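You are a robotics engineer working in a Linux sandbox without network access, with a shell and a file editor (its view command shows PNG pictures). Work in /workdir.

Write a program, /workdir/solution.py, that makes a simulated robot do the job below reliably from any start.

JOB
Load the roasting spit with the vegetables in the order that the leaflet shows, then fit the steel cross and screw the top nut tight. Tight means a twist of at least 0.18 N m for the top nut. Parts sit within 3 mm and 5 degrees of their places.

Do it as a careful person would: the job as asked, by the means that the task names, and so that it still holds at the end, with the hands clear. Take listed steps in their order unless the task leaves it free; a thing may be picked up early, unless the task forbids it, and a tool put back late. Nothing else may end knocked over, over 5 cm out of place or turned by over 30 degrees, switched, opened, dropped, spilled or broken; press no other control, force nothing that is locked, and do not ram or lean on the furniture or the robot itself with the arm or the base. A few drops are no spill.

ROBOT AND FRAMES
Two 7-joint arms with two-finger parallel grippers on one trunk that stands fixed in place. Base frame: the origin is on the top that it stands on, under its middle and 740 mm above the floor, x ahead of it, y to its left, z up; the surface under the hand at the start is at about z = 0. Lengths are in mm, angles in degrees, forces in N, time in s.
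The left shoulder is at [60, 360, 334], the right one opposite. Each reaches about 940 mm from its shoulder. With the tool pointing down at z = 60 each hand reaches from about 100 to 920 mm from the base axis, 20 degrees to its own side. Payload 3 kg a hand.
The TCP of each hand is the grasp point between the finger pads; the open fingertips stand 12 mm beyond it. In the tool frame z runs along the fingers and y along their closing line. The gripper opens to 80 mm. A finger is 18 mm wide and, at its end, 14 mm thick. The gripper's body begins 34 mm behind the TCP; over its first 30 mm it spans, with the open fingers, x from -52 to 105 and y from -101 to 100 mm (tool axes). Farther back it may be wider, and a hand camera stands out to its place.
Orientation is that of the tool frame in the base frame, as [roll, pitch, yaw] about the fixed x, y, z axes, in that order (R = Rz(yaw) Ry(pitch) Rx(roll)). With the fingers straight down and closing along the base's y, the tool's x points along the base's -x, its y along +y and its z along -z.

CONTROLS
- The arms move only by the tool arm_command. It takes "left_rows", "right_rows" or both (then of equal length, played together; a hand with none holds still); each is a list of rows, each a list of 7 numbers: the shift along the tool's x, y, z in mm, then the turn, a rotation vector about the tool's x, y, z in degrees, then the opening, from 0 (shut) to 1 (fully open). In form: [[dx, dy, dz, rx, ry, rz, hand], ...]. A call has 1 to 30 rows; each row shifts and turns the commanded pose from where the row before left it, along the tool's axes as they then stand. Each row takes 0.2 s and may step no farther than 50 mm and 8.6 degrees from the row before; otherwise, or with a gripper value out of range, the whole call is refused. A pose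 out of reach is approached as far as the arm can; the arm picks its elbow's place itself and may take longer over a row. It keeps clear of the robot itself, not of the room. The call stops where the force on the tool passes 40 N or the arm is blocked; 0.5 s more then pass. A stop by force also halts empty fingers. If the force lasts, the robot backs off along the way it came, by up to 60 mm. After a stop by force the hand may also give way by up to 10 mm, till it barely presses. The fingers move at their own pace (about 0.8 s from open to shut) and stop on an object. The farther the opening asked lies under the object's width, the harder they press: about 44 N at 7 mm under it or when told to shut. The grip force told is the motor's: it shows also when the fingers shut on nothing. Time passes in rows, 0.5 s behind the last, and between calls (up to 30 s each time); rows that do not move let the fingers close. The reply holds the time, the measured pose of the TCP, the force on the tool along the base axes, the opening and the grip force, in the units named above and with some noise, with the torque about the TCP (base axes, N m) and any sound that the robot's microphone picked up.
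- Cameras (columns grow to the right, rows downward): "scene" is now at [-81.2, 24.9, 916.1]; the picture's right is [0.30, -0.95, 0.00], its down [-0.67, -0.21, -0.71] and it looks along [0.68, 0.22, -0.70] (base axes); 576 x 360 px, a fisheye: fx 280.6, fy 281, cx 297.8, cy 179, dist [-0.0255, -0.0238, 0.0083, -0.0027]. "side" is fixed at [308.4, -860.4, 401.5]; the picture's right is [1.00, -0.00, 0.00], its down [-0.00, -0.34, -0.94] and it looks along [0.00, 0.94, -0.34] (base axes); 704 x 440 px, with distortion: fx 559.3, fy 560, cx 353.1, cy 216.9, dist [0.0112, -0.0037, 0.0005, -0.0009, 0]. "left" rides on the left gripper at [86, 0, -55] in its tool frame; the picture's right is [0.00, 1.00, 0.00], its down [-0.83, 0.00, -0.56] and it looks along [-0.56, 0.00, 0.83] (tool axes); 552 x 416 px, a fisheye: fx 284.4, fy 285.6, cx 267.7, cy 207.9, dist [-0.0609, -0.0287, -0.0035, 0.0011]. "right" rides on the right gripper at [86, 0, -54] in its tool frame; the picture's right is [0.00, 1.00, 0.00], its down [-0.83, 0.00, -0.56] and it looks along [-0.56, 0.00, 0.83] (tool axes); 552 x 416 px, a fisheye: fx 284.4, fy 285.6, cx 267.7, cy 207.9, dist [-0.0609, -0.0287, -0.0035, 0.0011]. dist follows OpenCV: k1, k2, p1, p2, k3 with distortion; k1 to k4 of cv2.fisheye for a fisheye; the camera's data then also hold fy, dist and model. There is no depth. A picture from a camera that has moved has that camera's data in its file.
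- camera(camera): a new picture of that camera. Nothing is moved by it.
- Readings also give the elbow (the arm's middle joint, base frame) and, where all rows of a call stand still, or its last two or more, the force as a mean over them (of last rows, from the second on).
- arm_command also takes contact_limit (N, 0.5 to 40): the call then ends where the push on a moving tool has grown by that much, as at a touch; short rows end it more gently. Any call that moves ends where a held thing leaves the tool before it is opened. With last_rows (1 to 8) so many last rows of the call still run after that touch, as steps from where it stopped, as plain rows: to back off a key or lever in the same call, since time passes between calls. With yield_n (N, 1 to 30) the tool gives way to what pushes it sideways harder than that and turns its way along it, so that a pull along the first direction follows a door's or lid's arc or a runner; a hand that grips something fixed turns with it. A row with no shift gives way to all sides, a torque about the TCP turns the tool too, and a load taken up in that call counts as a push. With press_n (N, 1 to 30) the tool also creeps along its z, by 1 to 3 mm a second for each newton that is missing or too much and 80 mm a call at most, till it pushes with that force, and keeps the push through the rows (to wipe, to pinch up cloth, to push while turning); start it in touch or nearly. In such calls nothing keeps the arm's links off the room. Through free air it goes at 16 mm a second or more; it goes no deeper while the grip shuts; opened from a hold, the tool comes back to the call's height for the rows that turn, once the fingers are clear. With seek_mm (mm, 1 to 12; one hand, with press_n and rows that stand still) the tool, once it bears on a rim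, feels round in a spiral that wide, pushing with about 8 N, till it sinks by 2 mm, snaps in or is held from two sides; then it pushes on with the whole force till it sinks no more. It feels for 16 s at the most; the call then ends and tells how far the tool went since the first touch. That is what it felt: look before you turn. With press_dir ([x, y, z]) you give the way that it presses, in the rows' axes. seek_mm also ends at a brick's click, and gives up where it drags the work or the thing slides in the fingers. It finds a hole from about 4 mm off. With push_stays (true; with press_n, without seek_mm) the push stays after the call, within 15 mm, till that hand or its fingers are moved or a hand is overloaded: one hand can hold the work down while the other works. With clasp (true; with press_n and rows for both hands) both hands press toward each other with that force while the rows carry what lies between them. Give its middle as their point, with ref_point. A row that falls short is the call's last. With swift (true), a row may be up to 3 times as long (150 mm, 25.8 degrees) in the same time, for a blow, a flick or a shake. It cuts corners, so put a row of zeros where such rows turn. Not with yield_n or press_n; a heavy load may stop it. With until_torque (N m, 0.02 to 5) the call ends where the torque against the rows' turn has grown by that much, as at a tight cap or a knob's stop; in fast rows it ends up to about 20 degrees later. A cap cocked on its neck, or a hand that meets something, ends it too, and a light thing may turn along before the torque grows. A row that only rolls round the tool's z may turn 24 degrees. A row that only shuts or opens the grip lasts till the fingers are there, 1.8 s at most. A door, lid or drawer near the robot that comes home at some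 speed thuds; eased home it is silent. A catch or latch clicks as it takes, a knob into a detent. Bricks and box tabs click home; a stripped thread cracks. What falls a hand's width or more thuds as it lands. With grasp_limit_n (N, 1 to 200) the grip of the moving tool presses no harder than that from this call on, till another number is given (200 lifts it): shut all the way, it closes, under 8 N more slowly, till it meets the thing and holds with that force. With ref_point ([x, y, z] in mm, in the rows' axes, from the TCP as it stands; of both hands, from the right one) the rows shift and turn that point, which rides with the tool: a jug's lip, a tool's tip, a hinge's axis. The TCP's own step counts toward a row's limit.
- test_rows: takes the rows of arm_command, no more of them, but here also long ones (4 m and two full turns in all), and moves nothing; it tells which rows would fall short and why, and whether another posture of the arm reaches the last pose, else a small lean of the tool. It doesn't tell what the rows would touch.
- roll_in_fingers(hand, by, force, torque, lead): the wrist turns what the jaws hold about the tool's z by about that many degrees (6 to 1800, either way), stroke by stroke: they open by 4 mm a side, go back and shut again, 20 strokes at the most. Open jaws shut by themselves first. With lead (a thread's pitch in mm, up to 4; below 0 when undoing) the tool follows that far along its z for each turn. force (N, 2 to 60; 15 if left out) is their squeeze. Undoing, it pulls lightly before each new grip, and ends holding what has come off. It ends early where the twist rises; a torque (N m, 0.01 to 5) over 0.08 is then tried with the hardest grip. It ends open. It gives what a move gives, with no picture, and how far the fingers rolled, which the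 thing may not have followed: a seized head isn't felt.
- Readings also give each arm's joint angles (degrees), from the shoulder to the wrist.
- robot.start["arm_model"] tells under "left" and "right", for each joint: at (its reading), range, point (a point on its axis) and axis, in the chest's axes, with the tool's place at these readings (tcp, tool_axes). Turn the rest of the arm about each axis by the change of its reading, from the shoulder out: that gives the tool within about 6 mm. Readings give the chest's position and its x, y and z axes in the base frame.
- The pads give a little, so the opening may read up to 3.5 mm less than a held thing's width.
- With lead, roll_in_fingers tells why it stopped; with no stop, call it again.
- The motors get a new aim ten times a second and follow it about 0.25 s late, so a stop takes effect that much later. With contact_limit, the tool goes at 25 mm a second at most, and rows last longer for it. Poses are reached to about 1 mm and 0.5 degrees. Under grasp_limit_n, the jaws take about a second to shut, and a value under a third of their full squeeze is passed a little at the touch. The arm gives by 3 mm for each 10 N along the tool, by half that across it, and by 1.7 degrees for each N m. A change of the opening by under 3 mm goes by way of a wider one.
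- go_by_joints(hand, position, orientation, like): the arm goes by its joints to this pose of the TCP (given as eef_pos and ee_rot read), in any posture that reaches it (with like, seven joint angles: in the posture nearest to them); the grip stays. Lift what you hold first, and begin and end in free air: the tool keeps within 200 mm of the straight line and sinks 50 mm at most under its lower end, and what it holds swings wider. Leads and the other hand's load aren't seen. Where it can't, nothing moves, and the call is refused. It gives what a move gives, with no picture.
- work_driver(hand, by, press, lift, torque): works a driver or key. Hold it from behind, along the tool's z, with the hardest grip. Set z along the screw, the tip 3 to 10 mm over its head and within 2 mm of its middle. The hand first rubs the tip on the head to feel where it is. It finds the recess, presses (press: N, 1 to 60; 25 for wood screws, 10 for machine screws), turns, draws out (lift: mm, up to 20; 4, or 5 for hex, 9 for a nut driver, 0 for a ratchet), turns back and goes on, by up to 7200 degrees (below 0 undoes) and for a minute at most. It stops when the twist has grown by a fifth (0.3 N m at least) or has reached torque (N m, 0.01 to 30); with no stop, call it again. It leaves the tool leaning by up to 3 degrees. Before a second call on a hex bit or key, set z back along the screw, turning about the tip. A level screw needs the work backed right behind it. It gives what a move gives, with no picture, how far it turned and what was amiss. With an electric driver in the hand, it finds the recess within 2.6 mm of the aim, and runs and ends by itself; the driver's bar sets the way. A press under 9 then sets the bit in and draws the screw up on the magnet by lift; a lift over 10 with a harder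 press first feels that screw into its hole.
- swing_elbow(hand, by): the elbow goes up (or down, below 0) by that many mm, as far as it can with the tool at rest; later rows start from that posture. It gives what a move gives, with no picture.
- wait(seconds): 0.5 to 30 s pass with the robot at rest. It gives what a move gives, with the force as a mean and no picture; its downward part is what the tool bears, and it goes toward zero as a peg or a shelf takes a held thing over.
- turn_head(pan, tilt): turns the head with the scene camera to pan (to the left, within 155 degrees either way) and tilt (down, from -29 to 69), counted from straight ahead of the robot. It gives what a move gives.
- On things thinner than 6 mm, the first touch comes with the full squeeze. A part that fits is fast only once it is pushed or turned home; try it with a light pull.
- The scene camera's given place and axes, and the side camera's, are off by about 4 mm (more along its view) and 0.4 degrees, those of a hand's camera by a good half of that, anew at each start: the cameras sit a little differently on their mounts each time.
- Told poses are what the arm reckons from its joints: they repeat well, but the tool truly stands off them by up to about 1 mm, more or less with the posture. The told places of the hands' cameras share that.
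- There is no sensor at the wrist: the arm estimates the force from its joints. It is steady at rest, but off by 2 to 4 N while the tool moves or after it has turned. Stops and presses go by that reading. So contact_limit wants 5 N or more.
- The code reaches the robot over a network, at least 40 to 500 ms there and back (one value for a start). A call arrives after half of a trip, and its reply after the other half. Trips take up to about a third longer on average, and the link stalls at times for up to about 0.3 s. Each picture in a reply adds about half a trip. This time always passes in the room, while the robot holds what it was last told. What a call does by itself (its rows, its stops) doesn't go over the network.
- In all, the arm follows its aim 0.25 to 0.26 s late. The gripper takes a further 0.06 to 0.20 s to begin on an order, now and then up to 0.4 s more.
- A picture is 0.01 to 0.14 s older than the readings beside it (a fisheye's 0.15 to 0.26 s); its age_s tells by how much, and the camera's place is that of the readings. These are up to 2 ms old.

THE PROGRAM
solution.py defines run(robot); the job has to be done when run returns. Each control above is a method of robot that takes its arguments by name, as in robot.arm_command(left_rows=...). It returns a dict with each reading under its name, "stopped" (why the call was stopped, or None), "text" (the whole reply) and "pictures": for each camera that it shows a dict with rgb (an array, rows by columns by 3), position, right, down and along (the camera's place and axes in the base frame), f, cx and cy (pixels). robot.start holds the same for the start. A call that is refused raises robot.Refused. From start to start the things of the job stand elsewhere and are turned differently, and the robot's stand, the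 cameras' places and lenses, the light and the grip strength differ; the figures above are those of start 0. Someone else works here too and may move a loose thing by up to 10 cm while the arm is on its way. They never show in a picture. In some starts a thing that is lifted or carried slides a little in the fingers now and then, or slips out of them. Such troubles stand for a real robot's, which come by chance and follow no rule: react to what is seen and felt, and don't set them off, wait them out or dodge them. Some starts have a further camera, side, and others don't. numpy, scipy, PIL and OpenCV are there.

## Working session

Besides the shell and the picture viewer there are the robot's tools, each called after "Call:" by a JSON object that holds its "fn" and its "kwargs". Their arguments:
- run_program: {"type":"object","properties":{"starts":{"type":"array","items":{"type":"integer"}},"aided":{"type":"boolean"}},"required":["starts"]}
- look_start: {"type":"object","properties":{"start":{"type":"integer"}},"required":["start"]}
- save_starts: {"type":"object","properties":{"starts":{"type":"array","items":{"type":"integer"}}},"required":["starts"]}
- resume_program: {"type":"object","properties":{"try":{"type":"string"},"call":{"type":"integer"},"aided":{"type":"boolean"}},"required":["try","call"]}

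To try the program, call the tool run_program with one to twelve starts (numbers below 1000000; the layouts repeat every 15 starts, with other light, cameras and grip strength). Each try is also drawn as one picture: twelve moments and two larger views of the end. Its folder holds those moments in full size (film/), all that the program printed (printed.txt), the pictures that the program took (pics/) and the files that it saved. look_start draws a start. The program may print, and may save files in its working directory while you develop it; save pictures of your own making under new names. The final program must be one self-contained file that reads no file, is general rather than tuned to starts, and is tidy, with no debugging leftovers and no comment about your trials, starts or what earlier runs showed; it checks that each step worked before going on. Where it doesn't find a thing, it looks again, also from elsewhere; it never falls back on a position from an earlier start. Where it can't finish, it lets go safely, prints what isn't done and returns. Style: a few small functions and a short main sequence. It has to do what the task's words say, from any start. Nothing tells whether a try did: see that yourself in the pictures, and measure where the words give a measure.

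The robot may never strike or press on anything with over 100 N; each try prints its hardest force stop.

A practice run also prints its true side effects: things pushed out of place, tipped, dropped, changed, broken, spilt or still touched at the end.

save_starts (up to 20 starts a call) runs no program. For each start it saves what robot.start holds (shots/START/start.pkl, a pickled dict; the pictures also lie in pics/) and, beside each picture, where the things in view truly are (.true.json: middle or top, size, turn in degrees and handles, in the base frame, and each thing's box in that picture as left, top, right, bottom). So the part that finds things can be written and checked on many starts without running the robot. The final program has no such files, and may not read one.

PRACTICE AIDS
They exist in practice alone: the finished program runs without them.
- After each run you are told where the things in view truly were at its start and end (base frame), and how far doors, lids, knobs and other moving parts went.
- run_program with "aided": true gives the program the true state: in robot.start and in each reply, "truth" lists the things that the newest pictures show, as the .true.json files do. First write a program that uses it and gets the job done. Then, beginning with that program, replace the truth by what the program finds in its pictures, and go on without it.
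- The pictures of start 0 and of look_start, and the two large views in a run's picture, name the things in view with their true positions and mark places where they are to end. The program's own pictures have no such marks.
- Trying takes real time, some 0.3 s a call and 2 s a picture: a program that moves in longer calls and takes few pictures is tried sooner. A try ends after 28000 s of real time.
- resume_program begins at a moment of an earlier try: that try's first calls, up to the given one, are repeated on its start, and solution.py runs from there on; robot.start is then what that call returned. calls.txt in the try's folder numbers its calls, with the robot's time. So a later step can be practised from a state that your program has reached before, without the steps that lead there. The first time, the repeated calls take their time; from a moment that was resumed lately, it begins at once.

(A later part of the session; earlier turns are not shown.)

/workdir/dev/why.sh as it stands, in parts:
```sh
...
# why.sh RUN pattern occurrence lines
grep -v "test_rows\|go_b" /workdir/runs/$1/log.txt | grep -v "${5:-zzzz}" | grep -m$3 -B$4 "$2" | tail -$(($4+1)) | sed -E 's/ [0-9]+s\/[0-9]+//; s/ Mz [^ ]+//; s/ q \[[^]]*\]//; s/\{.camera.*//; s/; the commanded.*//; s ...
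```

View /workdir/v/a.png

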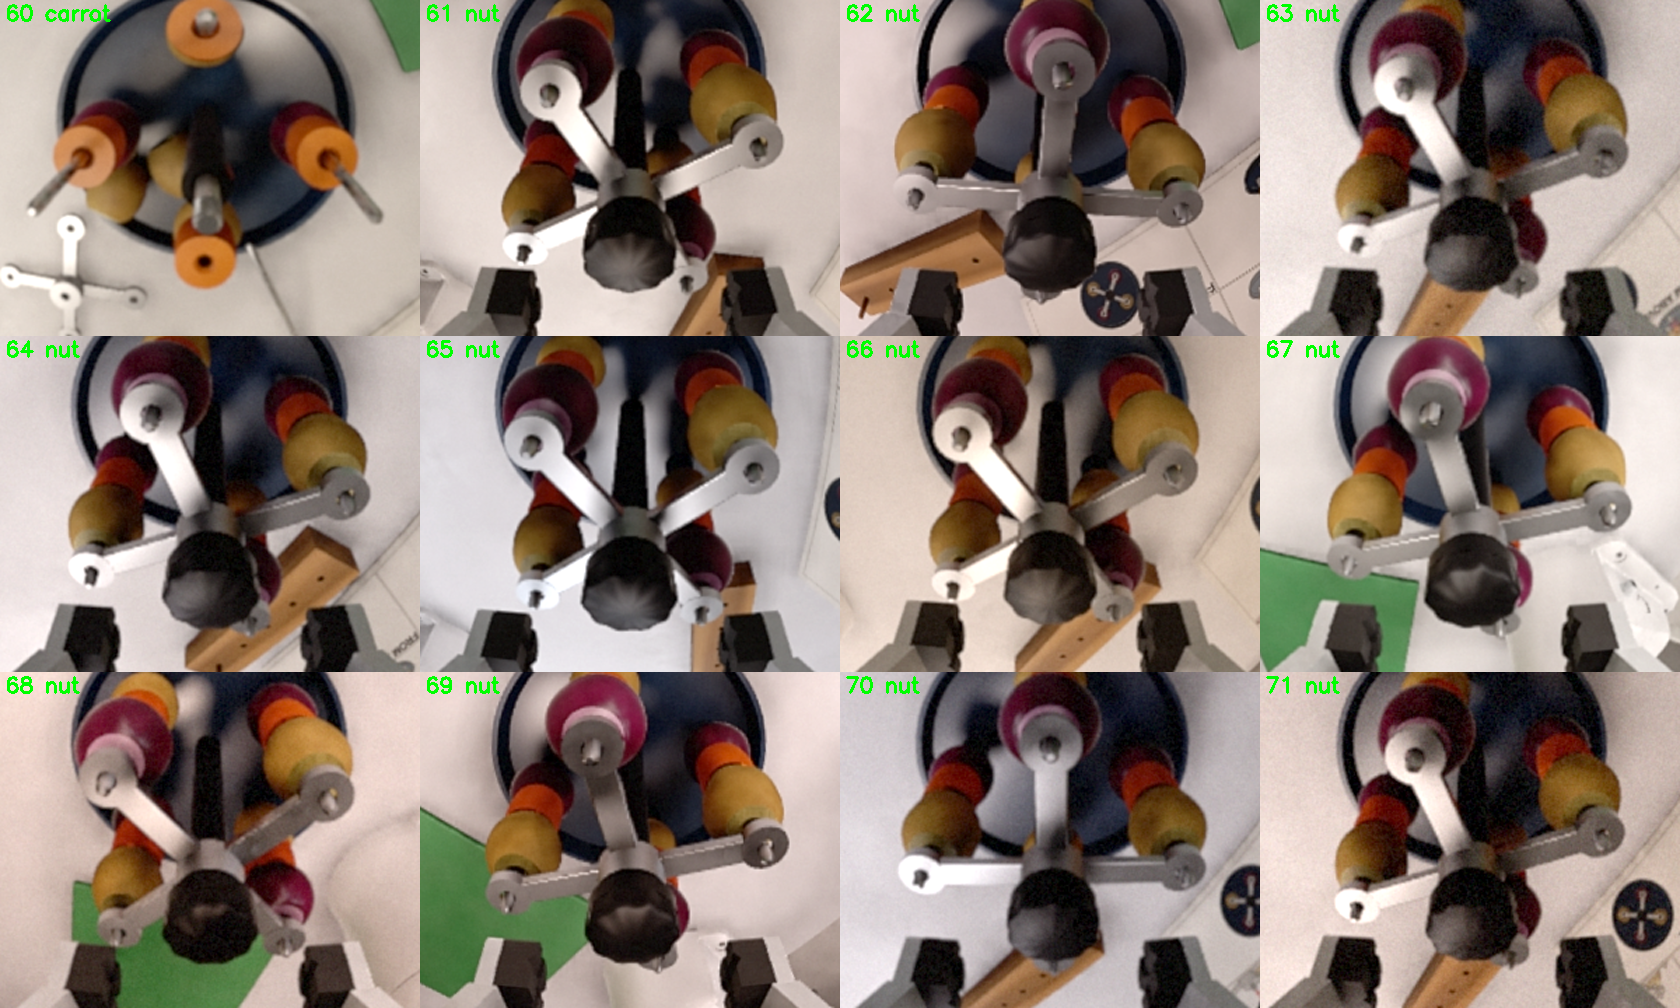

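```bash
cd /workdir && python dev/sm.py 024_start60 | cut -c1-300 | sed -n '2p;14,21p'; grep '^pan \[' runs/024_start60/log.txt | head -2; grep -v 'test_rows\|go_b\|fit ' runs/024_start60/log.txt | grep -B24 -m1 'PICK onion' | sed -E 's/ [0-9]+s\/[0-9]+//; s/ Mz [^ ]+//; s/ q \[[^]]*\]//; s/, /,/g' | cut -c1-150;  grep -B9 -A3 '#221 ' runs/024_start68/log.txt | sed -E 's/ [0-9]+s\/[0-9]+//; s/ Mz [^ ]+//; s/, /,/g'| cut -c1-400; grep -m1 -B3 -A2 'hardest at' runs/024_start67/log.txt | sed -E 's/ [0-9]+s\/[0-9]+//; s/ Mz [^ ]+//; s/, /,/g'| cut -c1-400
```

```text
 PAN(279.6 -11.3 -1.3 q0.81) PAN(281.8 -11.0 -0.7 q0.83)
onion r (343,240) y105 t0 >y44 t0 held(-1 0 0 q0.69) pan(-0.1 0.4 q0.59) seat(0.5 0.4 q0.67)
potato r (156,220) y120 t0 !!potato: things are not where they were seen before
potato r (239,363) y135 t20 >y119 t20 held(2 -1 -7 q0.57) pan(0.4 -0.2 q0.52) seat(-0.6 4.0 q0.15 UNFILLED) seat(0.6 -2.4 q0.06 UNFILLED) seat(3.0 3.2 q0.15 UNFILLED)
potato r (257,437) y120 t20 >y164 t20 held(2 -1 -1 q0.50) pan(0.0 -0.2 q0.51) seat(2.3 7.2 q0.09 UNFILLED) seat(-4.4 3.7 q0.15 UNFILLED) seat(-4.4 -2.1 q0.18 UNFILLED)
potato r (159,221) y4 t-40 >y119 t20 held(2 -2 -7 q0.61) pan(0.6 -0.7 q0.51) seat(-3.3 3.8 q0.13) seat(-6.5 4.0 q0.22) seat(2.2 2.8 q0.15 UNFILLED)
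potato r (355,-56) y164 t28 SET DOWN [422.7 -11.2  24.  180.
potato r (424,-13) y180 t26 STOP#875 !!potato: it slipped out of the fingers
potato r (428,15) y149 t25 >y-31 t-64 held(-1 1 -2 q0.81) pan(1.2 -0.2 q0.46) seat(3.7 -0.3 q0.25) seat(3.6 1.5 q0.18) seat(4.1 -2.8 q0.17)
pan [279.6 -11.3   0.   -1.3   0.    0.    0.5  -0.2   5.8   0.2  -0.1  -0.1] 0.8137633003978064 4
pan [281.8 -11.    0.   -0.7   0.    0.    1.9  -1.3  -2.8  -0.3  -0.3  -0.2] 0.8349737862927877 4
   #472 camera {'camera': 'right'}
   #474 arm_ r  [227.0,46.6,329.7] [179.9,0.1,172.6] F [-0.5,1.4,-0.5] w 4.8 27.0
   #476 camera {'camera': 'right'}
   #478 arm_ r  [354.9,-43.3,330.0] [-179.8,0.1,-62.8] F [-5.2,-0.1,0.1] w 4.8 27.2
   #480 camera {'camera': 'right'}
   #482 arm_ r  [340.9,7.7,329.6] [180.0,-0.2,17.1] F [-3.7,-1.3,0.6] w 4.8 26.9
   #483 camera {'camera': 'right'}
pan [281.7 -11.2   0.   -0.7   0.    0.    0.    0.    0.    0.    0.    0. ] 0.7808702609809578 4
INSERT skewer right [330.7 -57.7 146.5 -30.7 -64.1   0. ] [ 48.8   0.  -34.6   0.   64.1   0. ]
   #485 arm_ r  [332.0,-54.5,329.9] [179.6,-60.4,164.0] F [-0.3,-0.8,-0.1] w 4.8 27.1
   #486 arm_ r  [331.1,-57.8,330.1] [179.8,-64.1,149.4] F [0.5,-0.5,-3.6] w 4.8 27.2
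   #487 arm_ r  [331.0,-57.5,195.1] [179.8,-64.0,149.5] F [-1.5,-0.8,-1.2] w 4.8 26.6
   #488 camera {'camera': 'right'}
pan check [ 1.5 -0.   0.   0.   0.   0. ] 0.7441412571745399
   #489 arm_ r {'contact_limit': 9} [330.9,-57.1,147.9] [179.7,-64.3,149.6] F [2.0,-1.5,5.7] w 4.8 27.0
   #490 arm_ r  [331.0,-57.1,147.9] [179.9,-64.1,149.4] F [2.0,-1.2,0.3] w 22.8 0.0
   #491 arm_ r  [376.7,-85.0,172.3] [179.8,-64.1,149.5] F [0.7,1.0,-1.1] w 22.8 0.0
   #492 arm_ r  [376.4,-85.0,293.2] [179.9,-64.1,149.4] F [0.8,0.0,-1.4] w 22.8 0.0
   #494 arm_ r  [302.9,-40.7,224.7] [179.9,0.0,149.2] F [3.4,2.9,2.2] w 22.8 0.1
   #496 camera {'camera': 'right'}
seated skewer [-0.  -0.3  0.   0.   0.   0. ] 0.7922845137074332 True
   #498 arm_ r  [302.9,-62.5,224.2] [179.7,0.1,-150.7] F [2.2,1.3,0.5] w 22.8 0.1
   #499 camera {'camera': 'right'}
seated skewer [-2.7  1.3  0.   0.1  0.   0. ] 0.35478390669752313 True
PICK onion right [329.  166.   25.   -0.1   0.    0. ] [329.  166.   30.  119.9   0.    0. ] [ 0.  0. -5.  0.  0.  0.]
   #214 arm_ l  [315.7,316.3,225.0] [179.8,19.8,36.1] F [6.6,-1.5,13.9] w 37.4 34.5 q [138,47,-134,164,40,78,-174]
   #215 arm_ l  [315.2,316.1,206.4] [179.8,19.7,36.1] F [5.5,-1.9,13.9] w 37.4 35.2 q [137,45,-132,165,42,75,-174]
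   #216 camera {'camera': 'left'}
held onion [  0.    0.   -4.7   0.  -19.7   0. ] [-8.  0.  8.  0. 19.  0.] 0.3864424875431912 False
pan check [0.7 0.1 0.  0.  0.  0. ] 0.655837028092092
   #217 arm_ l {'contact_limit': 9} [316.1,316.7,131.8] [179.8,19.8,36.1] F [0.0,-0.3,0.0] w 37.7 34.7 q [131,30,-120,168,48,56,-176]
   #218 arm_ l  [316.1,316.7,131.7] [179.8,19.8,36.1] F [0.0,-0.1,0.3] w 55.8 0.0 q [131,30,-120,168,48,56,-176]
   #219 arm_ l  [331.1,328.1,188.6] [179.8,19.7,36.1] F [-0.3,-1.1,-0.2] w 55.8 0.1 q [132,38,-127,164,42,70,-176]
   #220 arm_ l  [331.3,328.2,223.9] [179.8,19.7,36.1] F [0.6,0.6,-0.3] w 55.8 0.1 q [134,43,-133,162,39,77,-175]
   #221 go_b l {'hand': 'left','position': [331.3,328.2,223.9],'orientation': [179.8,19.7,36.1],'like': [1.3000000000000114,np.float64(-29.37641708422747),0,161.7,39.3,76.7,-174.9]} [203.1,295.6,177.5] [-158.0,61.2,42.7] F [-3.6,-0.8,1.0] w 55.8 0.1 q [110,26,-103,160,31,98,-179] stops so far: 1,the hardest at 44 N stopped (left hand): the force on the tool passed its limit at 44 N (the readings a
   #222 arm_ l  [333.2,330.3,222.6] [-179.4,20.6,37.3] F [-1.3,-0.6,-0.4] w 55.8 0.1 q [122,51,-123,160,46,84,-181] stops so far: 1,the hardest at 44 N
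   #223 go_b l {'hand': 'left','position': [333.2,330.3,222.6],'orientation': [-179.4,20.6,37.3],'like': [-0.19999999999998863,np.float64(-27.63894127085208),0,159.7,46.0,84.4,-181.2]} [333.3,330.7,222.7] [-179.6,20.5,37.3] F [-0.7,-1.1,0.0] w 55.8 0.1 q [-26,-33,26,162,26,68,-163] stops so far: 1,the hardest at 44 N
   #224 arm_ l  [332.7,329.7,225.0] [-179.5,20.5,36.2] F [-0.3,0.0,0.6] w 55.8 0.1 q [-26,-33,26,162,26,69,-163] stops so far: 1,the hardest at 44 N
R skewer 5 [ 331.1 -109.4    5.   -90.4    0.    90. ] 0.84
pinpoint [ 331.1 -109.4    5.   -90.4    0.    90. ] False
   #559 arm_ l  [292.3,-114.2,49.8] [-179.9,26.3,-172.3] F [4.2,0.4,3.3] w 24.1 0.1 q [92,30,-25,131,-42,21,117]
   #560 arm_ l {'contact_limit': 9} [309.6,-112.4,15.1] [-179.9,26.3,-172.3] F [-1.0,-0.3,1.5] w 24.1 0.1 q [103,40,-36,131,-19,12,102] stops so far: 1,the hardest at 40 N stopped in row 15 (left hand): the force on the tool passed its limit at 40 N (the readings are from after the stop); the commanded pose is now the measured one
   #561 arm_ l  [309.6,-112.4,15.2] [-179.9,26.3,-172.3] F [-1.6,0.0,1.3] w 4.4 42.3 q [103,40,-36,131,-19,12,102] stops so far: 1,the hardest at 40 N
load [ 14.9   0.  -18.7   0.   63.7   0. ]
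```

```bash
cd /workdir && ls && wc -l src/*.py && cat mk.sh && cat src/a_vision.py
```

```text
__pycache__
dev
mk.sh
old
pics
runs
shots
solution.py
src
start0
v
  345 src/a_vision.py
  310 src/b_hand.py
  204 src/c_table.py
  274 src/d_job.py
 1133 total
#!/bin/sh
cd /workdir; cat src/a_vision.py src/b_hand.py src/c_table.py src/d_job.py $* dev/log.py > solution.py; python -m py_compile solution.py
"""Load the roasting spit as its leaflet shows, fit the steel cross and tighten the top nut.

A pose is [x, y, z, yaw, tilt, roll] in mm and degrees: of a thing's middle, or of a hand's TCP.
A hand with all angles at 0 points down, its camera looking along +x; a tilt below 0 brings the camera on top.
"""
import contextlib
import copy
import itertools
from dataclasses import dataclass, replace

import cv2
import numpy as np
from scipy.optimize import linear_sum_assignment
from scipy.spatial import KDTree
from scipy.spatial.transform import Rotation

X, Y, Z, YAW, TILT, ROLL = range(6)
SAFE = 225  # a TCP at this height clears everything on the table
PLAY = 18   # the fingers open this much wider than a thing


# ---------------------------------------------------------------- geometry and shapes

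def pose(*values):
    return np.r_[values + (0.0,) * 6][:6]


def axes(p):
    return Rotation.from_euler('ZYX', p[..., 3:6] * [1, -1, 1], degrees=True).as_matrix()


def placed(points, p):
    """Points of a thing at one pose, or at each of several."""
    return np.asarray(points, float) @ np.swapaxes(axes(p), -1, -2) + p[..., None, :3]


def pose_of(position, matrix):
    yaw, tilt, roll = np.arctan2(matrix[[1, 2, 2], [0, 0, 1]], [matrix[0, 0], np.hypot(*matrix[:2, 0]), matrix[2, 2]])
    return np.r_[position, np.degrees([yaw, tilt, roll])]


def joined(frame, p):
    """A pose given in a frame, as seen from outside that frame."""
    return pose_of(placed([p[:3]], frame)[0], axes(frame) @ axes(p))


def inverse(p):
    return pose_of(-p[:3] @ axes(p), axes(p).T)


def raised(p, by):
    return p + pose(0, 0, by)


def apart(p, q):
    """Level distance."""
    return np.linalg.norm(p[..., :2] - q[..., :2], axis=-1)


def tipped(p):
    return axes(p)[2, 2] < 0.95


def polar(radius, angle):
    return radius * np.array([np.cos(np.radians(angle)), np.sin(np.radians(angle))])


def round_body(*profile, at=(0, 0)):
    """Points of a body of revolution whose profile is given as (radius, z) pairs."""
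    return np.array([[*(at + polar(r, a)), z] for r, z in profile for a in range(0, 360, 6)])


def rod(radius, bottom, top, *ends, at=(0, 0)):
    return round_body(*[(radius, z) for z in np.linspace(bottom, top, 8)], *ends, at=at)


def block(length, width, height):
    """Points on the two level faces of a block."""
    steps = np.linspace(-0.5, 0.5, 31)
    return np.array([[x * length, y * width, z * height] for z in (-0.5, 0.5) for x in steps for y in steps])


@dataclass(eq=False)
class Shape:
    name: str
    width: float        # where the fingers take it
    height: float
    colour: tuple       # lowest and highest hue, saturation and brightness
    pieces: list        # convex clouds of points whose outlines show as edges
    least: float        # the share of the outline that must show
    period: float = 0   # the turn after which it looks the same again; 0 if round
    pinch: float = 0    # how far above its middle the fingers take it

    @property
    def radius(self):
        return apart(np.concatenate(self.pieces), pose()).max()


def vegetable(name, width, flat, height, colour):
    profile = [(np.sqrt(width ** 2 - (width ** 2 - flat ** 2) * t * t) / 2, t * height / 2) for t in np.linspace(-1, 1, 13)]
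    return Shape(name, width, height, colour, [round_body(*profile), round_body(profile[-1]), round_body((4.8, height / 2))], 0.45)


DARK = (-90, 0, 0), (270, 1, 0.45)
BLACK = (-90, 0, 0), (270, 0.4, 0.45)
ANY = (-90, 0, 0), (270, 1, 9)
SOCKETS = [polar(58, a) for a in (45, 135, 225, 315)]   # far left, near left, near right, far right
PAN_FLOOR, SOCKET_TOP, SKEWER_TOP, POST_TOP = 12, 38.2, 162, 176
POST = rod(4, 40, POST_TOP - 3, (2.5, POST_TOP))
PAN = Shape('pan', 198, 0, ANY, [round_body((98.7, 27))] + [round_body((11.1, SOCKET_TOP), at=s) for s in SOCKETS], 0.25, 90)
LEAFLET = Shape('leaflet', 428, 0, ANY, [block(302, 428, 0)], 0.4)
EASEL = replace(LEAFLET, pieces=[block(334, 460, 20)])      # the leaflet with a margin round it
BOARD = Shape('board', 222, 8, ((85, 0.25, 0.05), (145, 1, 9)), [block(296, 222, 8)], 0.35, 180)
RACK = Shape('rack', 60, 34, ((20, 0.35, 0.1), (40, 1, 9)), [block(219.5, 59.7, 34)], 0.5, 180)
SLEEVE = Shape('sleeve', 18, 135, DARK, [rod(9, -67.5, 67.5)], 0.55, pinch=55.5)
SKEWER = Shape('skewer', 6, 150, ANY, [rod(3, -71, 71, (1, -75), (1, 75))], 0.25, pinch=55)
POTATO = vegetable('potato', 40, 25.2, 38, ((30, 0.3, 0.1), (65, 1, 9)))
CARROT = vegetable('carrot', 31.6, 31.4, 28, ((5, 0.45, 0.1), (36, 1, 9)))
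ONION = vegetable('onion', 40, 23.4, 34, ((-60, 0.18, 0.05), (3, 1, 9)))
CROSS = Shape('cross', 28, 19, ANY, [round_body((14, 9.5)), round_body((4.4, 9.5))]
              + [round_body((r, -2.5), at=s) for s in SOCKETS for r in (11, 3.6)]
              + [placed(block(96, 12, 0), pose(0, 0, -3.5, a)) for a in (45, 135)], 0.42, 90, pinch=4.5)
NUT = Shape('nut', 33, 22, BLACK, [round_body((10, -11), (16.5, -5), (16.5, 11))], 0.7, pinch=4)
PADS = Shape('pads', 0, 0, ANY, [placed(block(17, 9.8, 14.8), pose(1.2, y, -2.4)) for y in (45.3, -45.3)], 0.4)     # of an open hand
RODS, VEGETABLES = (SLEEVE, SKEWER), (POTATO, CARROT, ONION)


def fallen_rod(shape, p):
    return shape in RODS and tipped(p)


# ---------------------------------------------------------------- seeing

class Picture:
    """A white-balanced fisheye picture with the strength and direction of its edges."""

    def __init__(self, data):
        self.position = np.array(data['position'], float)
        self.axes = Rotation.from_matrix(np.transpose([data['right'], data['down'], data['along']])).as_matrix()
        self.focal, self.centre = np.array([data['f'], data['fy']]), np.array([data['cx'], data['cy']])
        self.lens = [*data['dist'][::-1], 1]
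        rgb = cv2.GaussianBlur(np.float32(data['rgb']), (0, 0), 0.8)
        grey = rgb.min(axis=2)
        self.rgb = rgb = rgb / np.median(rgb[grey >= np.percentile(grey, 85)], axis=0)
        self.hsv = cv2.cvtColor(rgb + 0.03, cv2.COLOR_RGB2HSV)
        self.hsv[..., 0] = (self.hsv[..., 0] + 90) % 360 - 90
        down, right = np.gradient(rgb, axis=(0, 1))
        edges = ((right + 1j * down) ** 2).sum(axis=2)
        self.edges, self.noise = np.dstack([edges.real, edges.imag]), 10 * np.median(abs(edges))
        grain = sum(e / (abs(e) + self.noise) for e in (edges, cv2.GaussianBlur(self.edges, (0, 0), 1) @ [1, 1j])) / 2
        self.grain = np.pad(grain[1:-1, 1:-1], 1)

    def moved(self, position, camera_axes):
        other = copy.copy(self)
        other.position, other.axes = position, camera_axes
        return other

    def within(self, frame):
        """The same picture with its camera's place given in another frame."""
        return self.moved(placed([self.position], inverse(frame))[0], axes(frame).T @ self.axes)

    def corrected(self, error):
        """The same picture with its camera shifted and turned along its own axes."""
        return self.moved(self.position + self.axes @ error[:3], self.axes @ axes(error)) if error.any() else self

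    def project(self, points):
        """Pixels of points, as complex numbers: column + 1j * row."""
        x, y, z = np.moveaxis(np.float32((points - self.position) @ self.axes), -1, 0)
        off_axis = np.hypot(x, y) + 1e-6
        angle = np.minimum(np.arctan2(off_axis, z), 1.3)
        scale = angle * np.polyval(self.lens, angle ** 2) / off_axis
        return x * scale * self.focal[0] + self.centre[0] + 1j * (y * scale * self.focal[1] + self.centre[1])

    def shows(self, points):
        """Whether the points lie in the part of a hand camera's picture that the fingers leave clear."""
        pixels = self.project(points)
        off_centre = (pixels - complex(*self.centre)) / self.focal[0]
        return np.all((pixels.imag > 0) & (off_centre.imag < 0.26) & (abs(off_centre) < 0.85))

    def facing(self, shape, p):
        """The pieces of a shape that show, and how much they tell: a vegetable shows one cut face at most."""
        if shape not in VEGETABLES:
            return shape.pieces, 1
        eye = (self.position - p[:3]) @ axes(p)
        if abs(eye[Z]) - shape.height / 2 < 0.25 * np.linalg.norm(eye):
            return shape.pieces[:1], 0.8
        return [piece * np.sign(eye[Z]) for piece in shape.pieces], 1

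    def outline(self, shape, p):
        """Points along the outlines of a shape and a step further along each, in the shape's own axes."""
        points, further = [], []
        for piece in self.facing(shape, p)[0]:
            pixels = self.project(placed(piece, p))
            hull = cv2.convexHull(np.float32(np.c_[pixels.real, pixels.imag]), returnPoints=False).ravel()
            hull = np.r_[hull, hull[0]]
            run = np.r_[0, np.cumsum(abs(np.diff(pixels[hull])))]
            stations = np.linspace(0, run[-1], int(4 * run[-1] ** 0.5) + 1, endpoint=False)
            for out, step in (points, 0), (further, 0.3):
                out.append(np.transpose([np.interp(stations + step, run, c) for c in piece[hull].T]))
        return np.array([np.concatenate(points), np.concatenate(further)])

    def trace(self, outline, p):
        """Pixels and normals of an outline."""
        pixels, further = (self.project(placed(points, p)) for points in outline)
        return pixels, 1j * np.exp(1j * np.angle(further - pixels))

    def follows(self, outline, poses, probes):
        """How well the edges follow an outline at each pose: 1 fully, 0 by chance."""
        pixels, normals = self.trace(outline[:, ::outline.shape[1] // probes + 1], poses)
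        return (lookup(self.grain, pixels) * normals.conj() ** 2).real.sum(axis=1) / max(pixels.shape[1], 1)

    def match(self, shape, poses, probes=120):
        """How well the shape shows at each pose."""
        cells = np.rint((poses - np.median(poses, axis=0)) / [150, 150, 150, 30, 30, 30]) @ 40.0 ** np.arange(6)
        scores = np.zeros(len(poses))
        for cell in cells == np.unique(cells)[:, None]:
            usual = poses[cell].mean(axis=0)
            scores[cell] = self.follows(self.outline(shape, usual), poses[cell], probes) * self.facing(shape, usual)[1]
        return scores

    def without(self, clouds, screens):
        """The same picture without the outlines of some clouds of points, and blank where the screens show."""
        shape = replace(PAN, pieces=clouds)
        pixels, normals = self.trace(self.outline(shape, pose()), pose())
        rows, columns = np.indices(self.grain.shape)
        distance, nearest = KDTree(np.c_[pixels.real, pixels.imag]).query(np.dstack([columns, rows]))
        keep = np.uint8((distance > 5) | (abs(np.angle(self.grain / normals[nearest] ** 2)) > 0.8))
        for screen in map(self.project, screens):
            cv2.fillConvexPoly(keep, cv2.convexHull(np.int32(np.c_[screen.real, screen.imag])), 0)
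        other = copy.copy(self)
        other.grain = self.grain * keep
        return other

    def nearest_edges(self, pixels, normals, span):
        """The strongest edge within span pixels along each normal, and its weight."""
        steps = np.arange(-span, span + 0.05, 0.1)
        probes = pixels[:, None] + normals[:, None] * steps
        edges = cv2.remap(self.edges, np.float32(probes.real), np.float32(probes.imag), cv2.INTER_CUBIC)
        strength = np.maximum((edges @ [1, 1j] * normals[:, None].conj() ** 2).real, 0)
        best, peak = steps[strength.argmax(axis=1)], strength.max(axis=1)
        return pixels + normals * best, peak / (peak + self.noise) * (abs(best) < span - 0.05)

    def coloured(self, shape, points):
        """The share of the shape's colour round each point."""
        return lookup(cv2.blur(cv2.inRange(self.hsv, *shape.colour) / 255, (7, 7)), self.project(points))

    def filled(self, shape, p):
        """Whether the shape's colour fills most of its outline."""
        inner = np.multiply.outer([0.4, 0.6, 0.8], self.outline(shape, p)[0])
        return self.coloured(shape, placed(inner, p)).mean() > 0.5


def lookup(image, pixels):
    rows, columns = image.shape[:2]
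    return image[np.clip(np.rint(pixels.imag), 0, rows - 1).astype(int), np.clip(np.rint(pixels.real), 0, columns - 1).astype(int)]


def around(p, *ranges):
    """A grid of poses round p; each range is (coordinate, reach, step)."""
    offsets = [np.zeros(1)] * 6
    for coordinate, reach, step in ranges:
        offsets[coordinate] = step * np.arange(-(reach // step), reach // step + 1)
    return p + np.stack(np.meshgrid(*offsets, indexing='ij'), axis=-1).reshape(-1, 6)


def alongside(p, *ranges):
    """Like around, but the shifts turn with the yaw of each pose."""
    poses = around(pose(0, 0, *p[2:]), *ranges)
    spots = complex(*p[:2]) + poses[:, :2] @ [1, 1j] * np.exp(1j * np.radians(poses[:, YAW]))
    return np.c_[spots.real, spots.imag, poses[:, 2:]]


def refine(pictures, shape, p, free, spans=(4, 2.5, 1.5)):
    """Fit the free coordinates of a pose to the edges; gives the pose and the share of the outline that fits.

    Six more coordinates behind the pose stand for an error in the camera's mount."""
    select = np.eye(len(p))[list(free)]
    for span in spans:
        seen = []
        for picture in pictures:
            outline = picture.outline(shape, p)
            pixels, normals = picture.corrected(p[6:]).trace(outline, p)
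            seen.append((picture, outline[0], normals, *picture.nearest_edges(pixels, normals, span)))
        weights = np.concatenate([s[-1] for s in seen])
        distances = np.concatenate([np.linalg.norm(placed(s[1], p) - s[0].position, axis=1) for s in seen])

        def misfit(change):
            trial = p + change @ select
            return np.concatenate([((picture.corrected(trial[6:]).project(placed(points, trial)) - edges) / normals).real
                                   for picture, points, normals, edges, _ in seen])

        change = robust_fit(misfit, weights, len(select))
        quality = np.mean(weights * (abs(misfit(change)) < np.maximum(1, 200 / distances)))
        p = p + change @ select
    return p, quality * np.mean([picture.facing(shape, p)[1] for picture in pictures])


def calibrated(pictures, shape, p, hand):
    """The pose of a shape followed by the camera's error: the finger pads in the last picture tell its shift, the shape its turn."""
    p = np.r_[p, pose()]
    for span in 12, 8, 5, 3, 2, 1.5, 1.5:
        p[6:] = refine([pictures[-1].within(hand)], PADS, np.r_[pose(), p[6:]], (6, 7, 8), [span])[0][6:]
        p = refine(pictures, shape, p, (X, Y, YAW, 9, 10, 11), [span])[0]
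    return p


def robust_fit(misfit, weights, size):
    """The small change that brings most of the misfits to zero."""
    start, change = misfit(np.zeros(size)), np.zeros(size)
    slopes = np.transpose([(misfit(step) - start) / 0.1 for step in 0.1 * np.eye(size)])
    for scale in np.geomspace(3, 0.4, 12):
        trust = weights / (1 + ((start + slopes @ change) / scale) ** 2)
        change = -np.linalg.solve(slopes.T * trust @ slopes + 0.1 * np.eye(size), slopes.T * trust @ start)
    return change


def fits(pictures, shape, poses, free, most=1):
    """Refine those of the poses at which the shape shows best; gives pairs of pose and quality."""
    def match(some, probes=120):
        return np.mean([picture.match(shape, some, probes) for picture in pictures], axis=0)

    if len(poses) > 30000:
        poses = poses[np.argsort(match(poses, 16))[-10000:]]
    scores, found = match(poses) if len(poses) else [0], []
    while np.max(scores) > 0.15 and len(found) < most + 3:
        best = poses[scores.argmax()]
        p, quality = refine(pictures, shape, best, free)
        note(*(['R',shape.name,len(pictures),best,round(scores.max(),2)] if fallen_rod(shape, best) else ['      fit', shape.name, len(pictures), p, round(quality, 2), pictures[0].filled(shape, p)] if quality > 0.3 else []))
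        found.append((best, scores.max()) if fallen_rod(shape, best) else (p, quality))
        scores[apart(poses, best) < (50 if fallen_rod(shape, best) else 10 + shape.width / 2)] = 0
    return found


def find(pictures, shape, *guesses, most=1):
    """The poses at which the shape shows well enough, the best first.

    Each guess is some poses and their free coordinates; the likeliest guess comes first."""
    ranked = [(0.06 * rank - quality, *p) for rank, guess in enumerate(guesses) for p, quality in fits(pictures, shape, *guess, most)
              if quality > (0.24 + 0.2 / len(pictures) if fallen_rod(shape, p) else shape.least)
              and any(picture.filled(shape, p) for picture in pictures)]
    found = []
    for p in np.reshape(sorted(ranked), (-1, 7))[:, 1:]:
        if all(apart(p, other) > 25 for other in found):
            found.append(p)
    return found[:most]
```

```bash
cd /workdir && cat src/b_hand.py
```

```text
# ---------------------------------------------------------------- moving

class Setback(Exception):
    """A step did not work and is to be tried again."""


class Stuck(Exception):
    """The job cannot go on."""


class Hand:
    """One arm. It keeps count of its commanded pose, since rows are steps from that pose."""

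    DOWN = np.diag([-1.0, 1, -1])
    CAMERA = np.array([-85.7, 0, 55])
    FINGER = np.array([[(-9, 0, -12), (9, 14, 34)], [(-11, 0, 10), (11, 28, 34)]])      # boxes round one half of the hand
    BODY = np.array([[(-20, 0, 34), (20, 101, 100)], [(-31, 0, 43), (31, 101, 100)],
                     [(-115, 0, 50), (52, 20, 95)], [(-50, 0, 100), (50, 50, 295)]])
    WRIST_RADIUS = 85

    def __init__(self, robot, side, table):
        self.robot, self.side, self.table, self.reply = robot, side, table, robot.start
        self.mirror = 1 if side == 'right' else -1
        self.shoulder = np.add(robot.start['chest position'], robot.start['arm_model'][side]['point'][0])
        table.trunk.append(rod(92, 0, 400, at=self.shoulder[:2]))
        self.pose = self.measured()
        self.opening = self.reading('gripper_width')
        self.camera_error = pose()
        self.pan = None     # the pan's pose as this arm reckons it
        self.load = None    # the thing in the fingers
        self.held = None    # its pose in the hand's frame
        self.grasp = None   # the pose at which the hand took it
        self.blocked = []   # poses that the arm stopped short of

    def reading(self, name):
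        return self.reply[f'{self.side}_{name}']

    def measured(self):
        tool = Rotation.from_euler('xyz', self.reading('ee_rot'), degrees=True).as_matrix()
        return self.unwound(pose_of(self.reading('eef_pos'), tool @ self.DOWN))

    def bearing(self, p):
        return np.angle(complex(*(p[:2] - self.shoulder[:2])), deg=True)

    def twist(self, p):
        """How far the wrist is turned from the middle of its range."""
        return p[YAW] - self.bearing(p) - 40 * self.mirror

    def unwound(self, p):
        """The same pose with the least twist."""
        return p - pose(0, 0, 0, 360 * round(self.twist(p) / 360))

    def wrist(self, p):
        up, outward = axes(p)[:, 2], np.r_[polar(1, self.bearing(p)), 0]
        across = outward - up * (up @ outward)
        return p[:3] + 207 * up - 88 * across / np.linalg.norm(across)

    def within_walls(self, p):
        corners = [(x, y, z) for box in [*self.FINGER + [0, 40, 0], *self.BODY] for x in box[:, X] for y in (-box[1, Y], box[1, Y]) for z in box[:, Z]]
        return self.table.encloses(np.r_[placed(corners, p), self.wrist(p) + self.WRIST_RADIUS * np.r_[np.eye(3), -np.eye(3)]]).all()

    def reaches(self, p):
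        """Whether the arm can come down on this pose with its elbow up, and clear of the walls."""
        wrist = self.wrist(p) - self.shoulder
        if np.hypot(*wrist[:2]) < 222 or np.linalg.norm(wrist) > 700 or wrist[Z] < 105 - self.shoulder[Z] or abs(self.twist(p)) > 128:
            return False
        lifted = complex(np.hypot(*wrist[:2]), wrist[Z] + self.lifted(p)[Z] - p[Z])
        elbow = 327 * np.cos(np.angle(lifted) + np.arccos(min((abs(lifted) ** 2 + 327 ** 2 - 393 ** 2) / (654 * abs(lifted)), 1)))
        return self.shoulder[Y] + elbow * wrist[Y] / lifted.real < max(450, p[Y]) and self.within_walls(p)

    def room(self, p, points, opening):
        """The distance of each point from the hand and wrist at this pose."""
        boxes = np.r_[self.FINGER + [0, opening / 2, 0], self.BODY]
        local = axes(p).T @ (points - p[:3]).T
        local[Y] = abs(local[Y])
        room = np.linalg.norm(points - self.wrist(p), axis=1) - self.WRIST_RADIUS
        near = (abs(local[X] + 30) < 125) & (local[Y] < 140) & (local[Z] > -50)
        gaps = local[:, near] - np.clip(local[:, near], boxes[:, 0, :, None], boxes[:, 1, :, None])
        room[near] = np.minimum(room[near], (gaps ** 2).sum(axis=1).min(axis=0) ** 0.5)
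        return room

    def path(self, way, step, turn):
        """Poses from the present one through those of the way, on arcs round the shoulder."""
        path = [self.pose]
        for goal in way:
            start = path[-1]
            here, there = (complex(*(p[:2] - self.shoulder[:2])) for p in (start, goal))
            length = np.hypot(abs(np.log(there / here)) * max(abs(here), abs(there)), goal[Z] - start[Z])
            count = int(max(length / step, np.linalg.norm((goal - start)[3:]) / turn)) + 1
            for share in np.arange(1, count + 1) / count:
                spot = complex(*self.shoulder[:2]) + here * (there / here) ** share
                path.append(np.r_[spot.real, spot.imag, (start + (goal - start) * share)[2:]])
        return path

    def rows(self, path):
        tools = axes(np.array(path)) @ self.DOWN
        rows = [[*(before.T @ shift[:3]), *Rotation.from_matrix(before.T @ after).as_rotvec(degrees=True), min(self.opening / 80, 1)]
                for shift, before, after in zip(np.diff(path, axis=0), tools, tools[1:])]
        return {f'{self.side}_rows': np.array(rows).tolist()}

    def can_go(self, *way):
        if any(np.linalg.norm(p - q) < 30 for q in self.blocked for p in self.path(way, 30, 15)[2:]):
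            return False
        return 'fall short' not in self.robot.test_rows(**self.rows(self.path(way, 150, 45)))['text']

    def first_in_reach(self, poses):
        return next((p for p in itertools.islice(poses, 8) if self.can_go(*self.route(p))), None)

    def take_reply(self, reply):
        """Bring the counted pose toward the measured one; tells whether the call ran to its end."""
        self.reply = reply
        arrived = not reply['stopped'] and 'out of reach' not in reply['text']
        error = self.measured() - self.pose
        self.pose = self.pose + error * np.where(arrived & (abs(error) < [2, 2, 2, 1, 1, 1]), 0.2, 1)
        if self.load:
            self.load.pose = joined(self.pose, self.held)
            if not self.feels(self.load.shape):
                self.load = None
                raise Setback('it slipped out of the fingers')
        return arrived

    def try_move(self, *way, step=45, **options):
        way += way[-1:]
        while way:
            path = self.path(way, step, 7.5)
            path, way = path[:31], path[31:]
            reply = self.robot.arm_command(**self.rows(path), **options)
            self.pose = path[-1]
            if not self.take_reply(reply):
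                return False
        return True

    def move(self, *way, **options):
        if not self.try_move(*way, **options):
            self.blocked.append(way[-1])
            raise (Setback if len(self.blocked) < 6 else Stuck)(f'the {self.side} arm stopped short')

    def feel_way(self, goal, slack):
        """Go gently toward the goal till something is in the way; tells whether the hand got within slack of it."""
        while True:
            start = self.pose
            self.try_move(goal, step=3, contact_limit=9)
            if np.linalg.norm((goal - self.pose)[:3]) < slack:
                return True
            if np.linalg.norm((start - self.pose)[:3]) < 3:
                return False

    def press(self, force, **options):
        self.try_move(self.pose, press_n=force, press_dir=(-axes(self.pose)[2] @ self.DOWN).tolist(), **options)

    def lifted(self, p):
        """The same pose, high enough for the hand and its load to clear everything on the table."""
        hang = np.linalg.norm(self.held[:3]) + self.load.shape.height / 2 - 30 if self.load else 0
        return raised(p, max(SAFE + max(hang, 2 * abs(p[TILT]) - 60, 0) - p[Z], 0))

    def route(self, goal):
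        """Up, across and down; where that is too tight, the hand turns over the middle of the table."""
        way = [self.lifted(self.pose), self.lifted(goal)]
        across = self.path(way, 50, 15)[len(self.path(way[:1], 50, 15)):-1]
        if self.table.pan is not None and not self.table.has_room(self, *across):
            way[1:1] = [pose(430, self.table.pan[Y] - 100 * self.mirror, *p[2:]) for p in way]
        return way + [goal]

    def travel(self, goal):
        for stage in self.path(self.route(goal), 300, 360):
            if abs(stage - self.pose).max() > 1:
                self.move(stage, step=45 if stage[Z] > SAFE - 5 else 28)
                self.right_elbow()

    def right_elbow(self):
        """Undo the sideways drift of the elbow that rows bring about, and a flip of the wrist."""
        base, shoulder, drift, elbow, forearm, wrist, flange = self.reading('joint angles')
        flip = 180 * round(forearm / 240)
        if (abs(drift) > 12 or flip) and self.pose[Z] > self.lifted(self.pose)[Z] - 5 and abs(self.pose[TILT]) < 45:
            like = [(base + drift + 180) % 360 - 180, shoulder * np.cos(np.radians(drift)), 0, elbow,
                    forearm - flip, -wrist if flip else wrist, flange + flip]
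            with contextlib.suppress(self.robot.Refused):
                self.take_reply(self.robot.go_by_joints(
                    hand=self.side, position=self.reading('eef_pos'), orientation=self.reading('ee_rot'), like=like))

    def back_off(self):
        if not self.load and not self.opening:
            self.grip(self.reading('gripper_width') + PLAY)
        self.travel(self.lifted(self.pose))

    def park(self):
        self.travel(pose(self.shoulder[X] + 450, self.shoulder[Y], 730, 0, 20))

    def grip(self, opening):
        self.opening = opening
        self.take_reply(self.robot.arm_command(**self.rows([self.pose] * 2)))

    def feels(self, shape):
        return 0.85 * shape.width - 2 < self.reading('gripper_width') < shape.width + 3

    def take(self, thing, grasp):
        self.move(hover(grasp), hover(grasp, 40))
        if not self.feel_way(grasp, 7):
            raise Setback('something is in the way of the fingers')
        self.grip(0)
        if not self.feels(thing.shape):
            raise Setback('the fingers missed it')
        self.load, self.held, self.grasp = thing, squared(joined(inverse(self.measured()), thing.pose), thing.shape), grasp
        thing.lost = thing.taken = True
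        note('load', self.held)
        if thing.shape in RODS and not tipped(thing.pose):    # plumb, it comes off the rack without binding
            foot = joined(thing.pose, pose(0, 0, -thing.shape.height / 2))
            self.move(self.unwound(joined(pose(*foot[:4]), joined(inverse(foot), grasp))))

    def let_go(self):
        self.load = None
        if not self.opening:
            self.grip(self.reading('gripper_width') + PLAY)
        self.move(hover(self.pose), step=25)

    def set_down(self, goal):
        self.travel(raised(goal, 60))
        if not self.feel_way(goal, 18):
            raise Setback('something is in the way where it was to be set down')
        self.load.lost = False
        self.let_go()

    def lower(self, goal, seek):
        """Lower the load to the goal, feeling for the hole where it bears on a rim."""
        for _ in range(3):
            if self.feel_way(goal, 18 if self.load.shape in RODS + VEGETABLES else 3):
                return
            rim = self.pose[Z]
            self.press(8, seek_mm=seek)
            if self.pose[Z] > rim - 1:
                break
            goal = pose(*self.pose[:2], min(goal[Z], self.pose[Z]), *goal[3:])
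        raise Setback('it does not go home')

    def tighten(self):
        self.press(6)
        self.load, self.opening = None, NUT.width + PLAY
        for _ in range(5):
            self.take_reply(self.robot.roll_in_fingers(hand=self.side, by=1080, force=20, torque=0.3, lead=1.25))
            if 'rose to the torque' in self.reply['text']:
                return
            if self.reading('gripper_width') < NUT.width / 2:
                raise Setback('it fell off the post')
        raise Stuck('the nut does not get tight')

    def load_has_slid(self, picture):
        """Whether the load shows clearly better elsewhere in the fingers than where it was; takes note of that."""
        slides = around(pose(), (X, 8, 1), (Z, 14, 1), (TILT, 25, 1))
        if self.load.shape.period:
            slides = np.r_[slides, around(pose(), (X, 3, 1), (Z, 5, 1), (TILT, 4, 1), (YAW, 10, 1))]
        poses = np.c_[placed([self.held[:3]], slides)[:, 0], (self.held + slides)[:, 3:]]
        scores = picture.within(self.measured()).match(self.load.shape, poses)
        slid = scores.max() > scores[(abs(slides) < pose(3, 1, 3, 2, 5, 1)).all(axis=1)].max() + 0.1
        note('held', self.load.shape.name, self.held, slides[scores.argmax()], scores.max(), slid)
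        if slid:
            self.held = poses[scores.argmax()]
        return slid

    def look(self):
        picture = Picture(self.robot.camera(camera=self.side)['pictures'][self.side])
        return picture.moved(placed([self.CAMERA], self.measured())[0], picture.axes).corrected(self.camera_error)

    def view(self, spot, yaw, tilt, aside=0, above=0):
        """The pose from which the camera has a spot of the table in the clear part of its picture."""
        p = raised(self.lifted(pose(0, 0, 0, yaw, tilt)), above)
        camera = placed([self.CAMERA], p)[0]
        p[:2] = spot[:2] - camera[:2] - polar(camera[Z] * np.tan(np.radians(tilt + 21)), yaw) + polar(aside, yaw + 90)
        return self.unwound(p)


def hover(p, by=60):
    return p + pose(*axes(p)[:, 2] * by)


def holds(shape):
    """The poses that a thing can have in the hand's frame when it is taken."""
    hands = [pose(0, 0, shape.pinch, 0, tilt) for tilt in (-80, -64, -54, -46, -40, -32, -24, -12, 0, 20, 30, 40, 60, 80)]
    hands += [pose(0, 0, along, 0, tilt) for along in (40, 20, 0) for tilt in (-80, -64, 60, 80) if shape in RODS]
    hands += [pose(0, 0, 0, 0, 0, 90)] if shape in VEGETABLES else []
    return [inverse(hover(p, 5)) for p in hands]


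def lean(held):
    """The least tilt at which a thing in this hold can be set on the table."""
    return np.clip(-held[TILT], -50, 26) + held[TILT]


def can_stand(shape, held):
    return shape not in RODS and abs(lean(held)) + abs(held[ROLL]) < 17


def approaches(thing, held):
    """The poses of a hand that holds a thing in this way, each with a measure of how far askew it is."""
    if abs(held[ROLL]) > 45 and tipped(thing.pose):     # a vegetable held crosswise is only shifted, so any approach will do
        yaw = np.angle(complex(*axes(thing.pose)[:2, 2]), deg=True)
        return [(hover(pose(*thing.pose[:3], yaw + turn, tilt), 5), abs((turn + 45) % 90 - 45) / 30 + abs(tilt) / 200)
                for turn in range(0, 360, 10) for tilt in (-50, -40, -25, 0, 25)]
    return [(joined(joined(thing.pose, pose(0, 0, 0, spin, 0, flip)), inverse(held)), 0)
            for spin in range(0, 360, thing.shape.period or 15) for flip in (0, 180)]


def squared(p, shape):
    """The pose of a thing in the hand once the fingers have centred it."""
    up = axes(p)[:, 2]
    if abs(up[Y]) > 0.25 and shape in VEGETABLES:
        return pose(p[X], 0, p[Z], 0, 0, 90)
    tilted = pose(p[X], 0, p[Z], 0, np.degrees(np.arctan(-up[X] / up[Z])))
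    return joined(tilted, pose(0, 0, 0, (joined(inverse(tilted), p)[YAW] + 45) % 90 - 45 if shape.period else 0))
```

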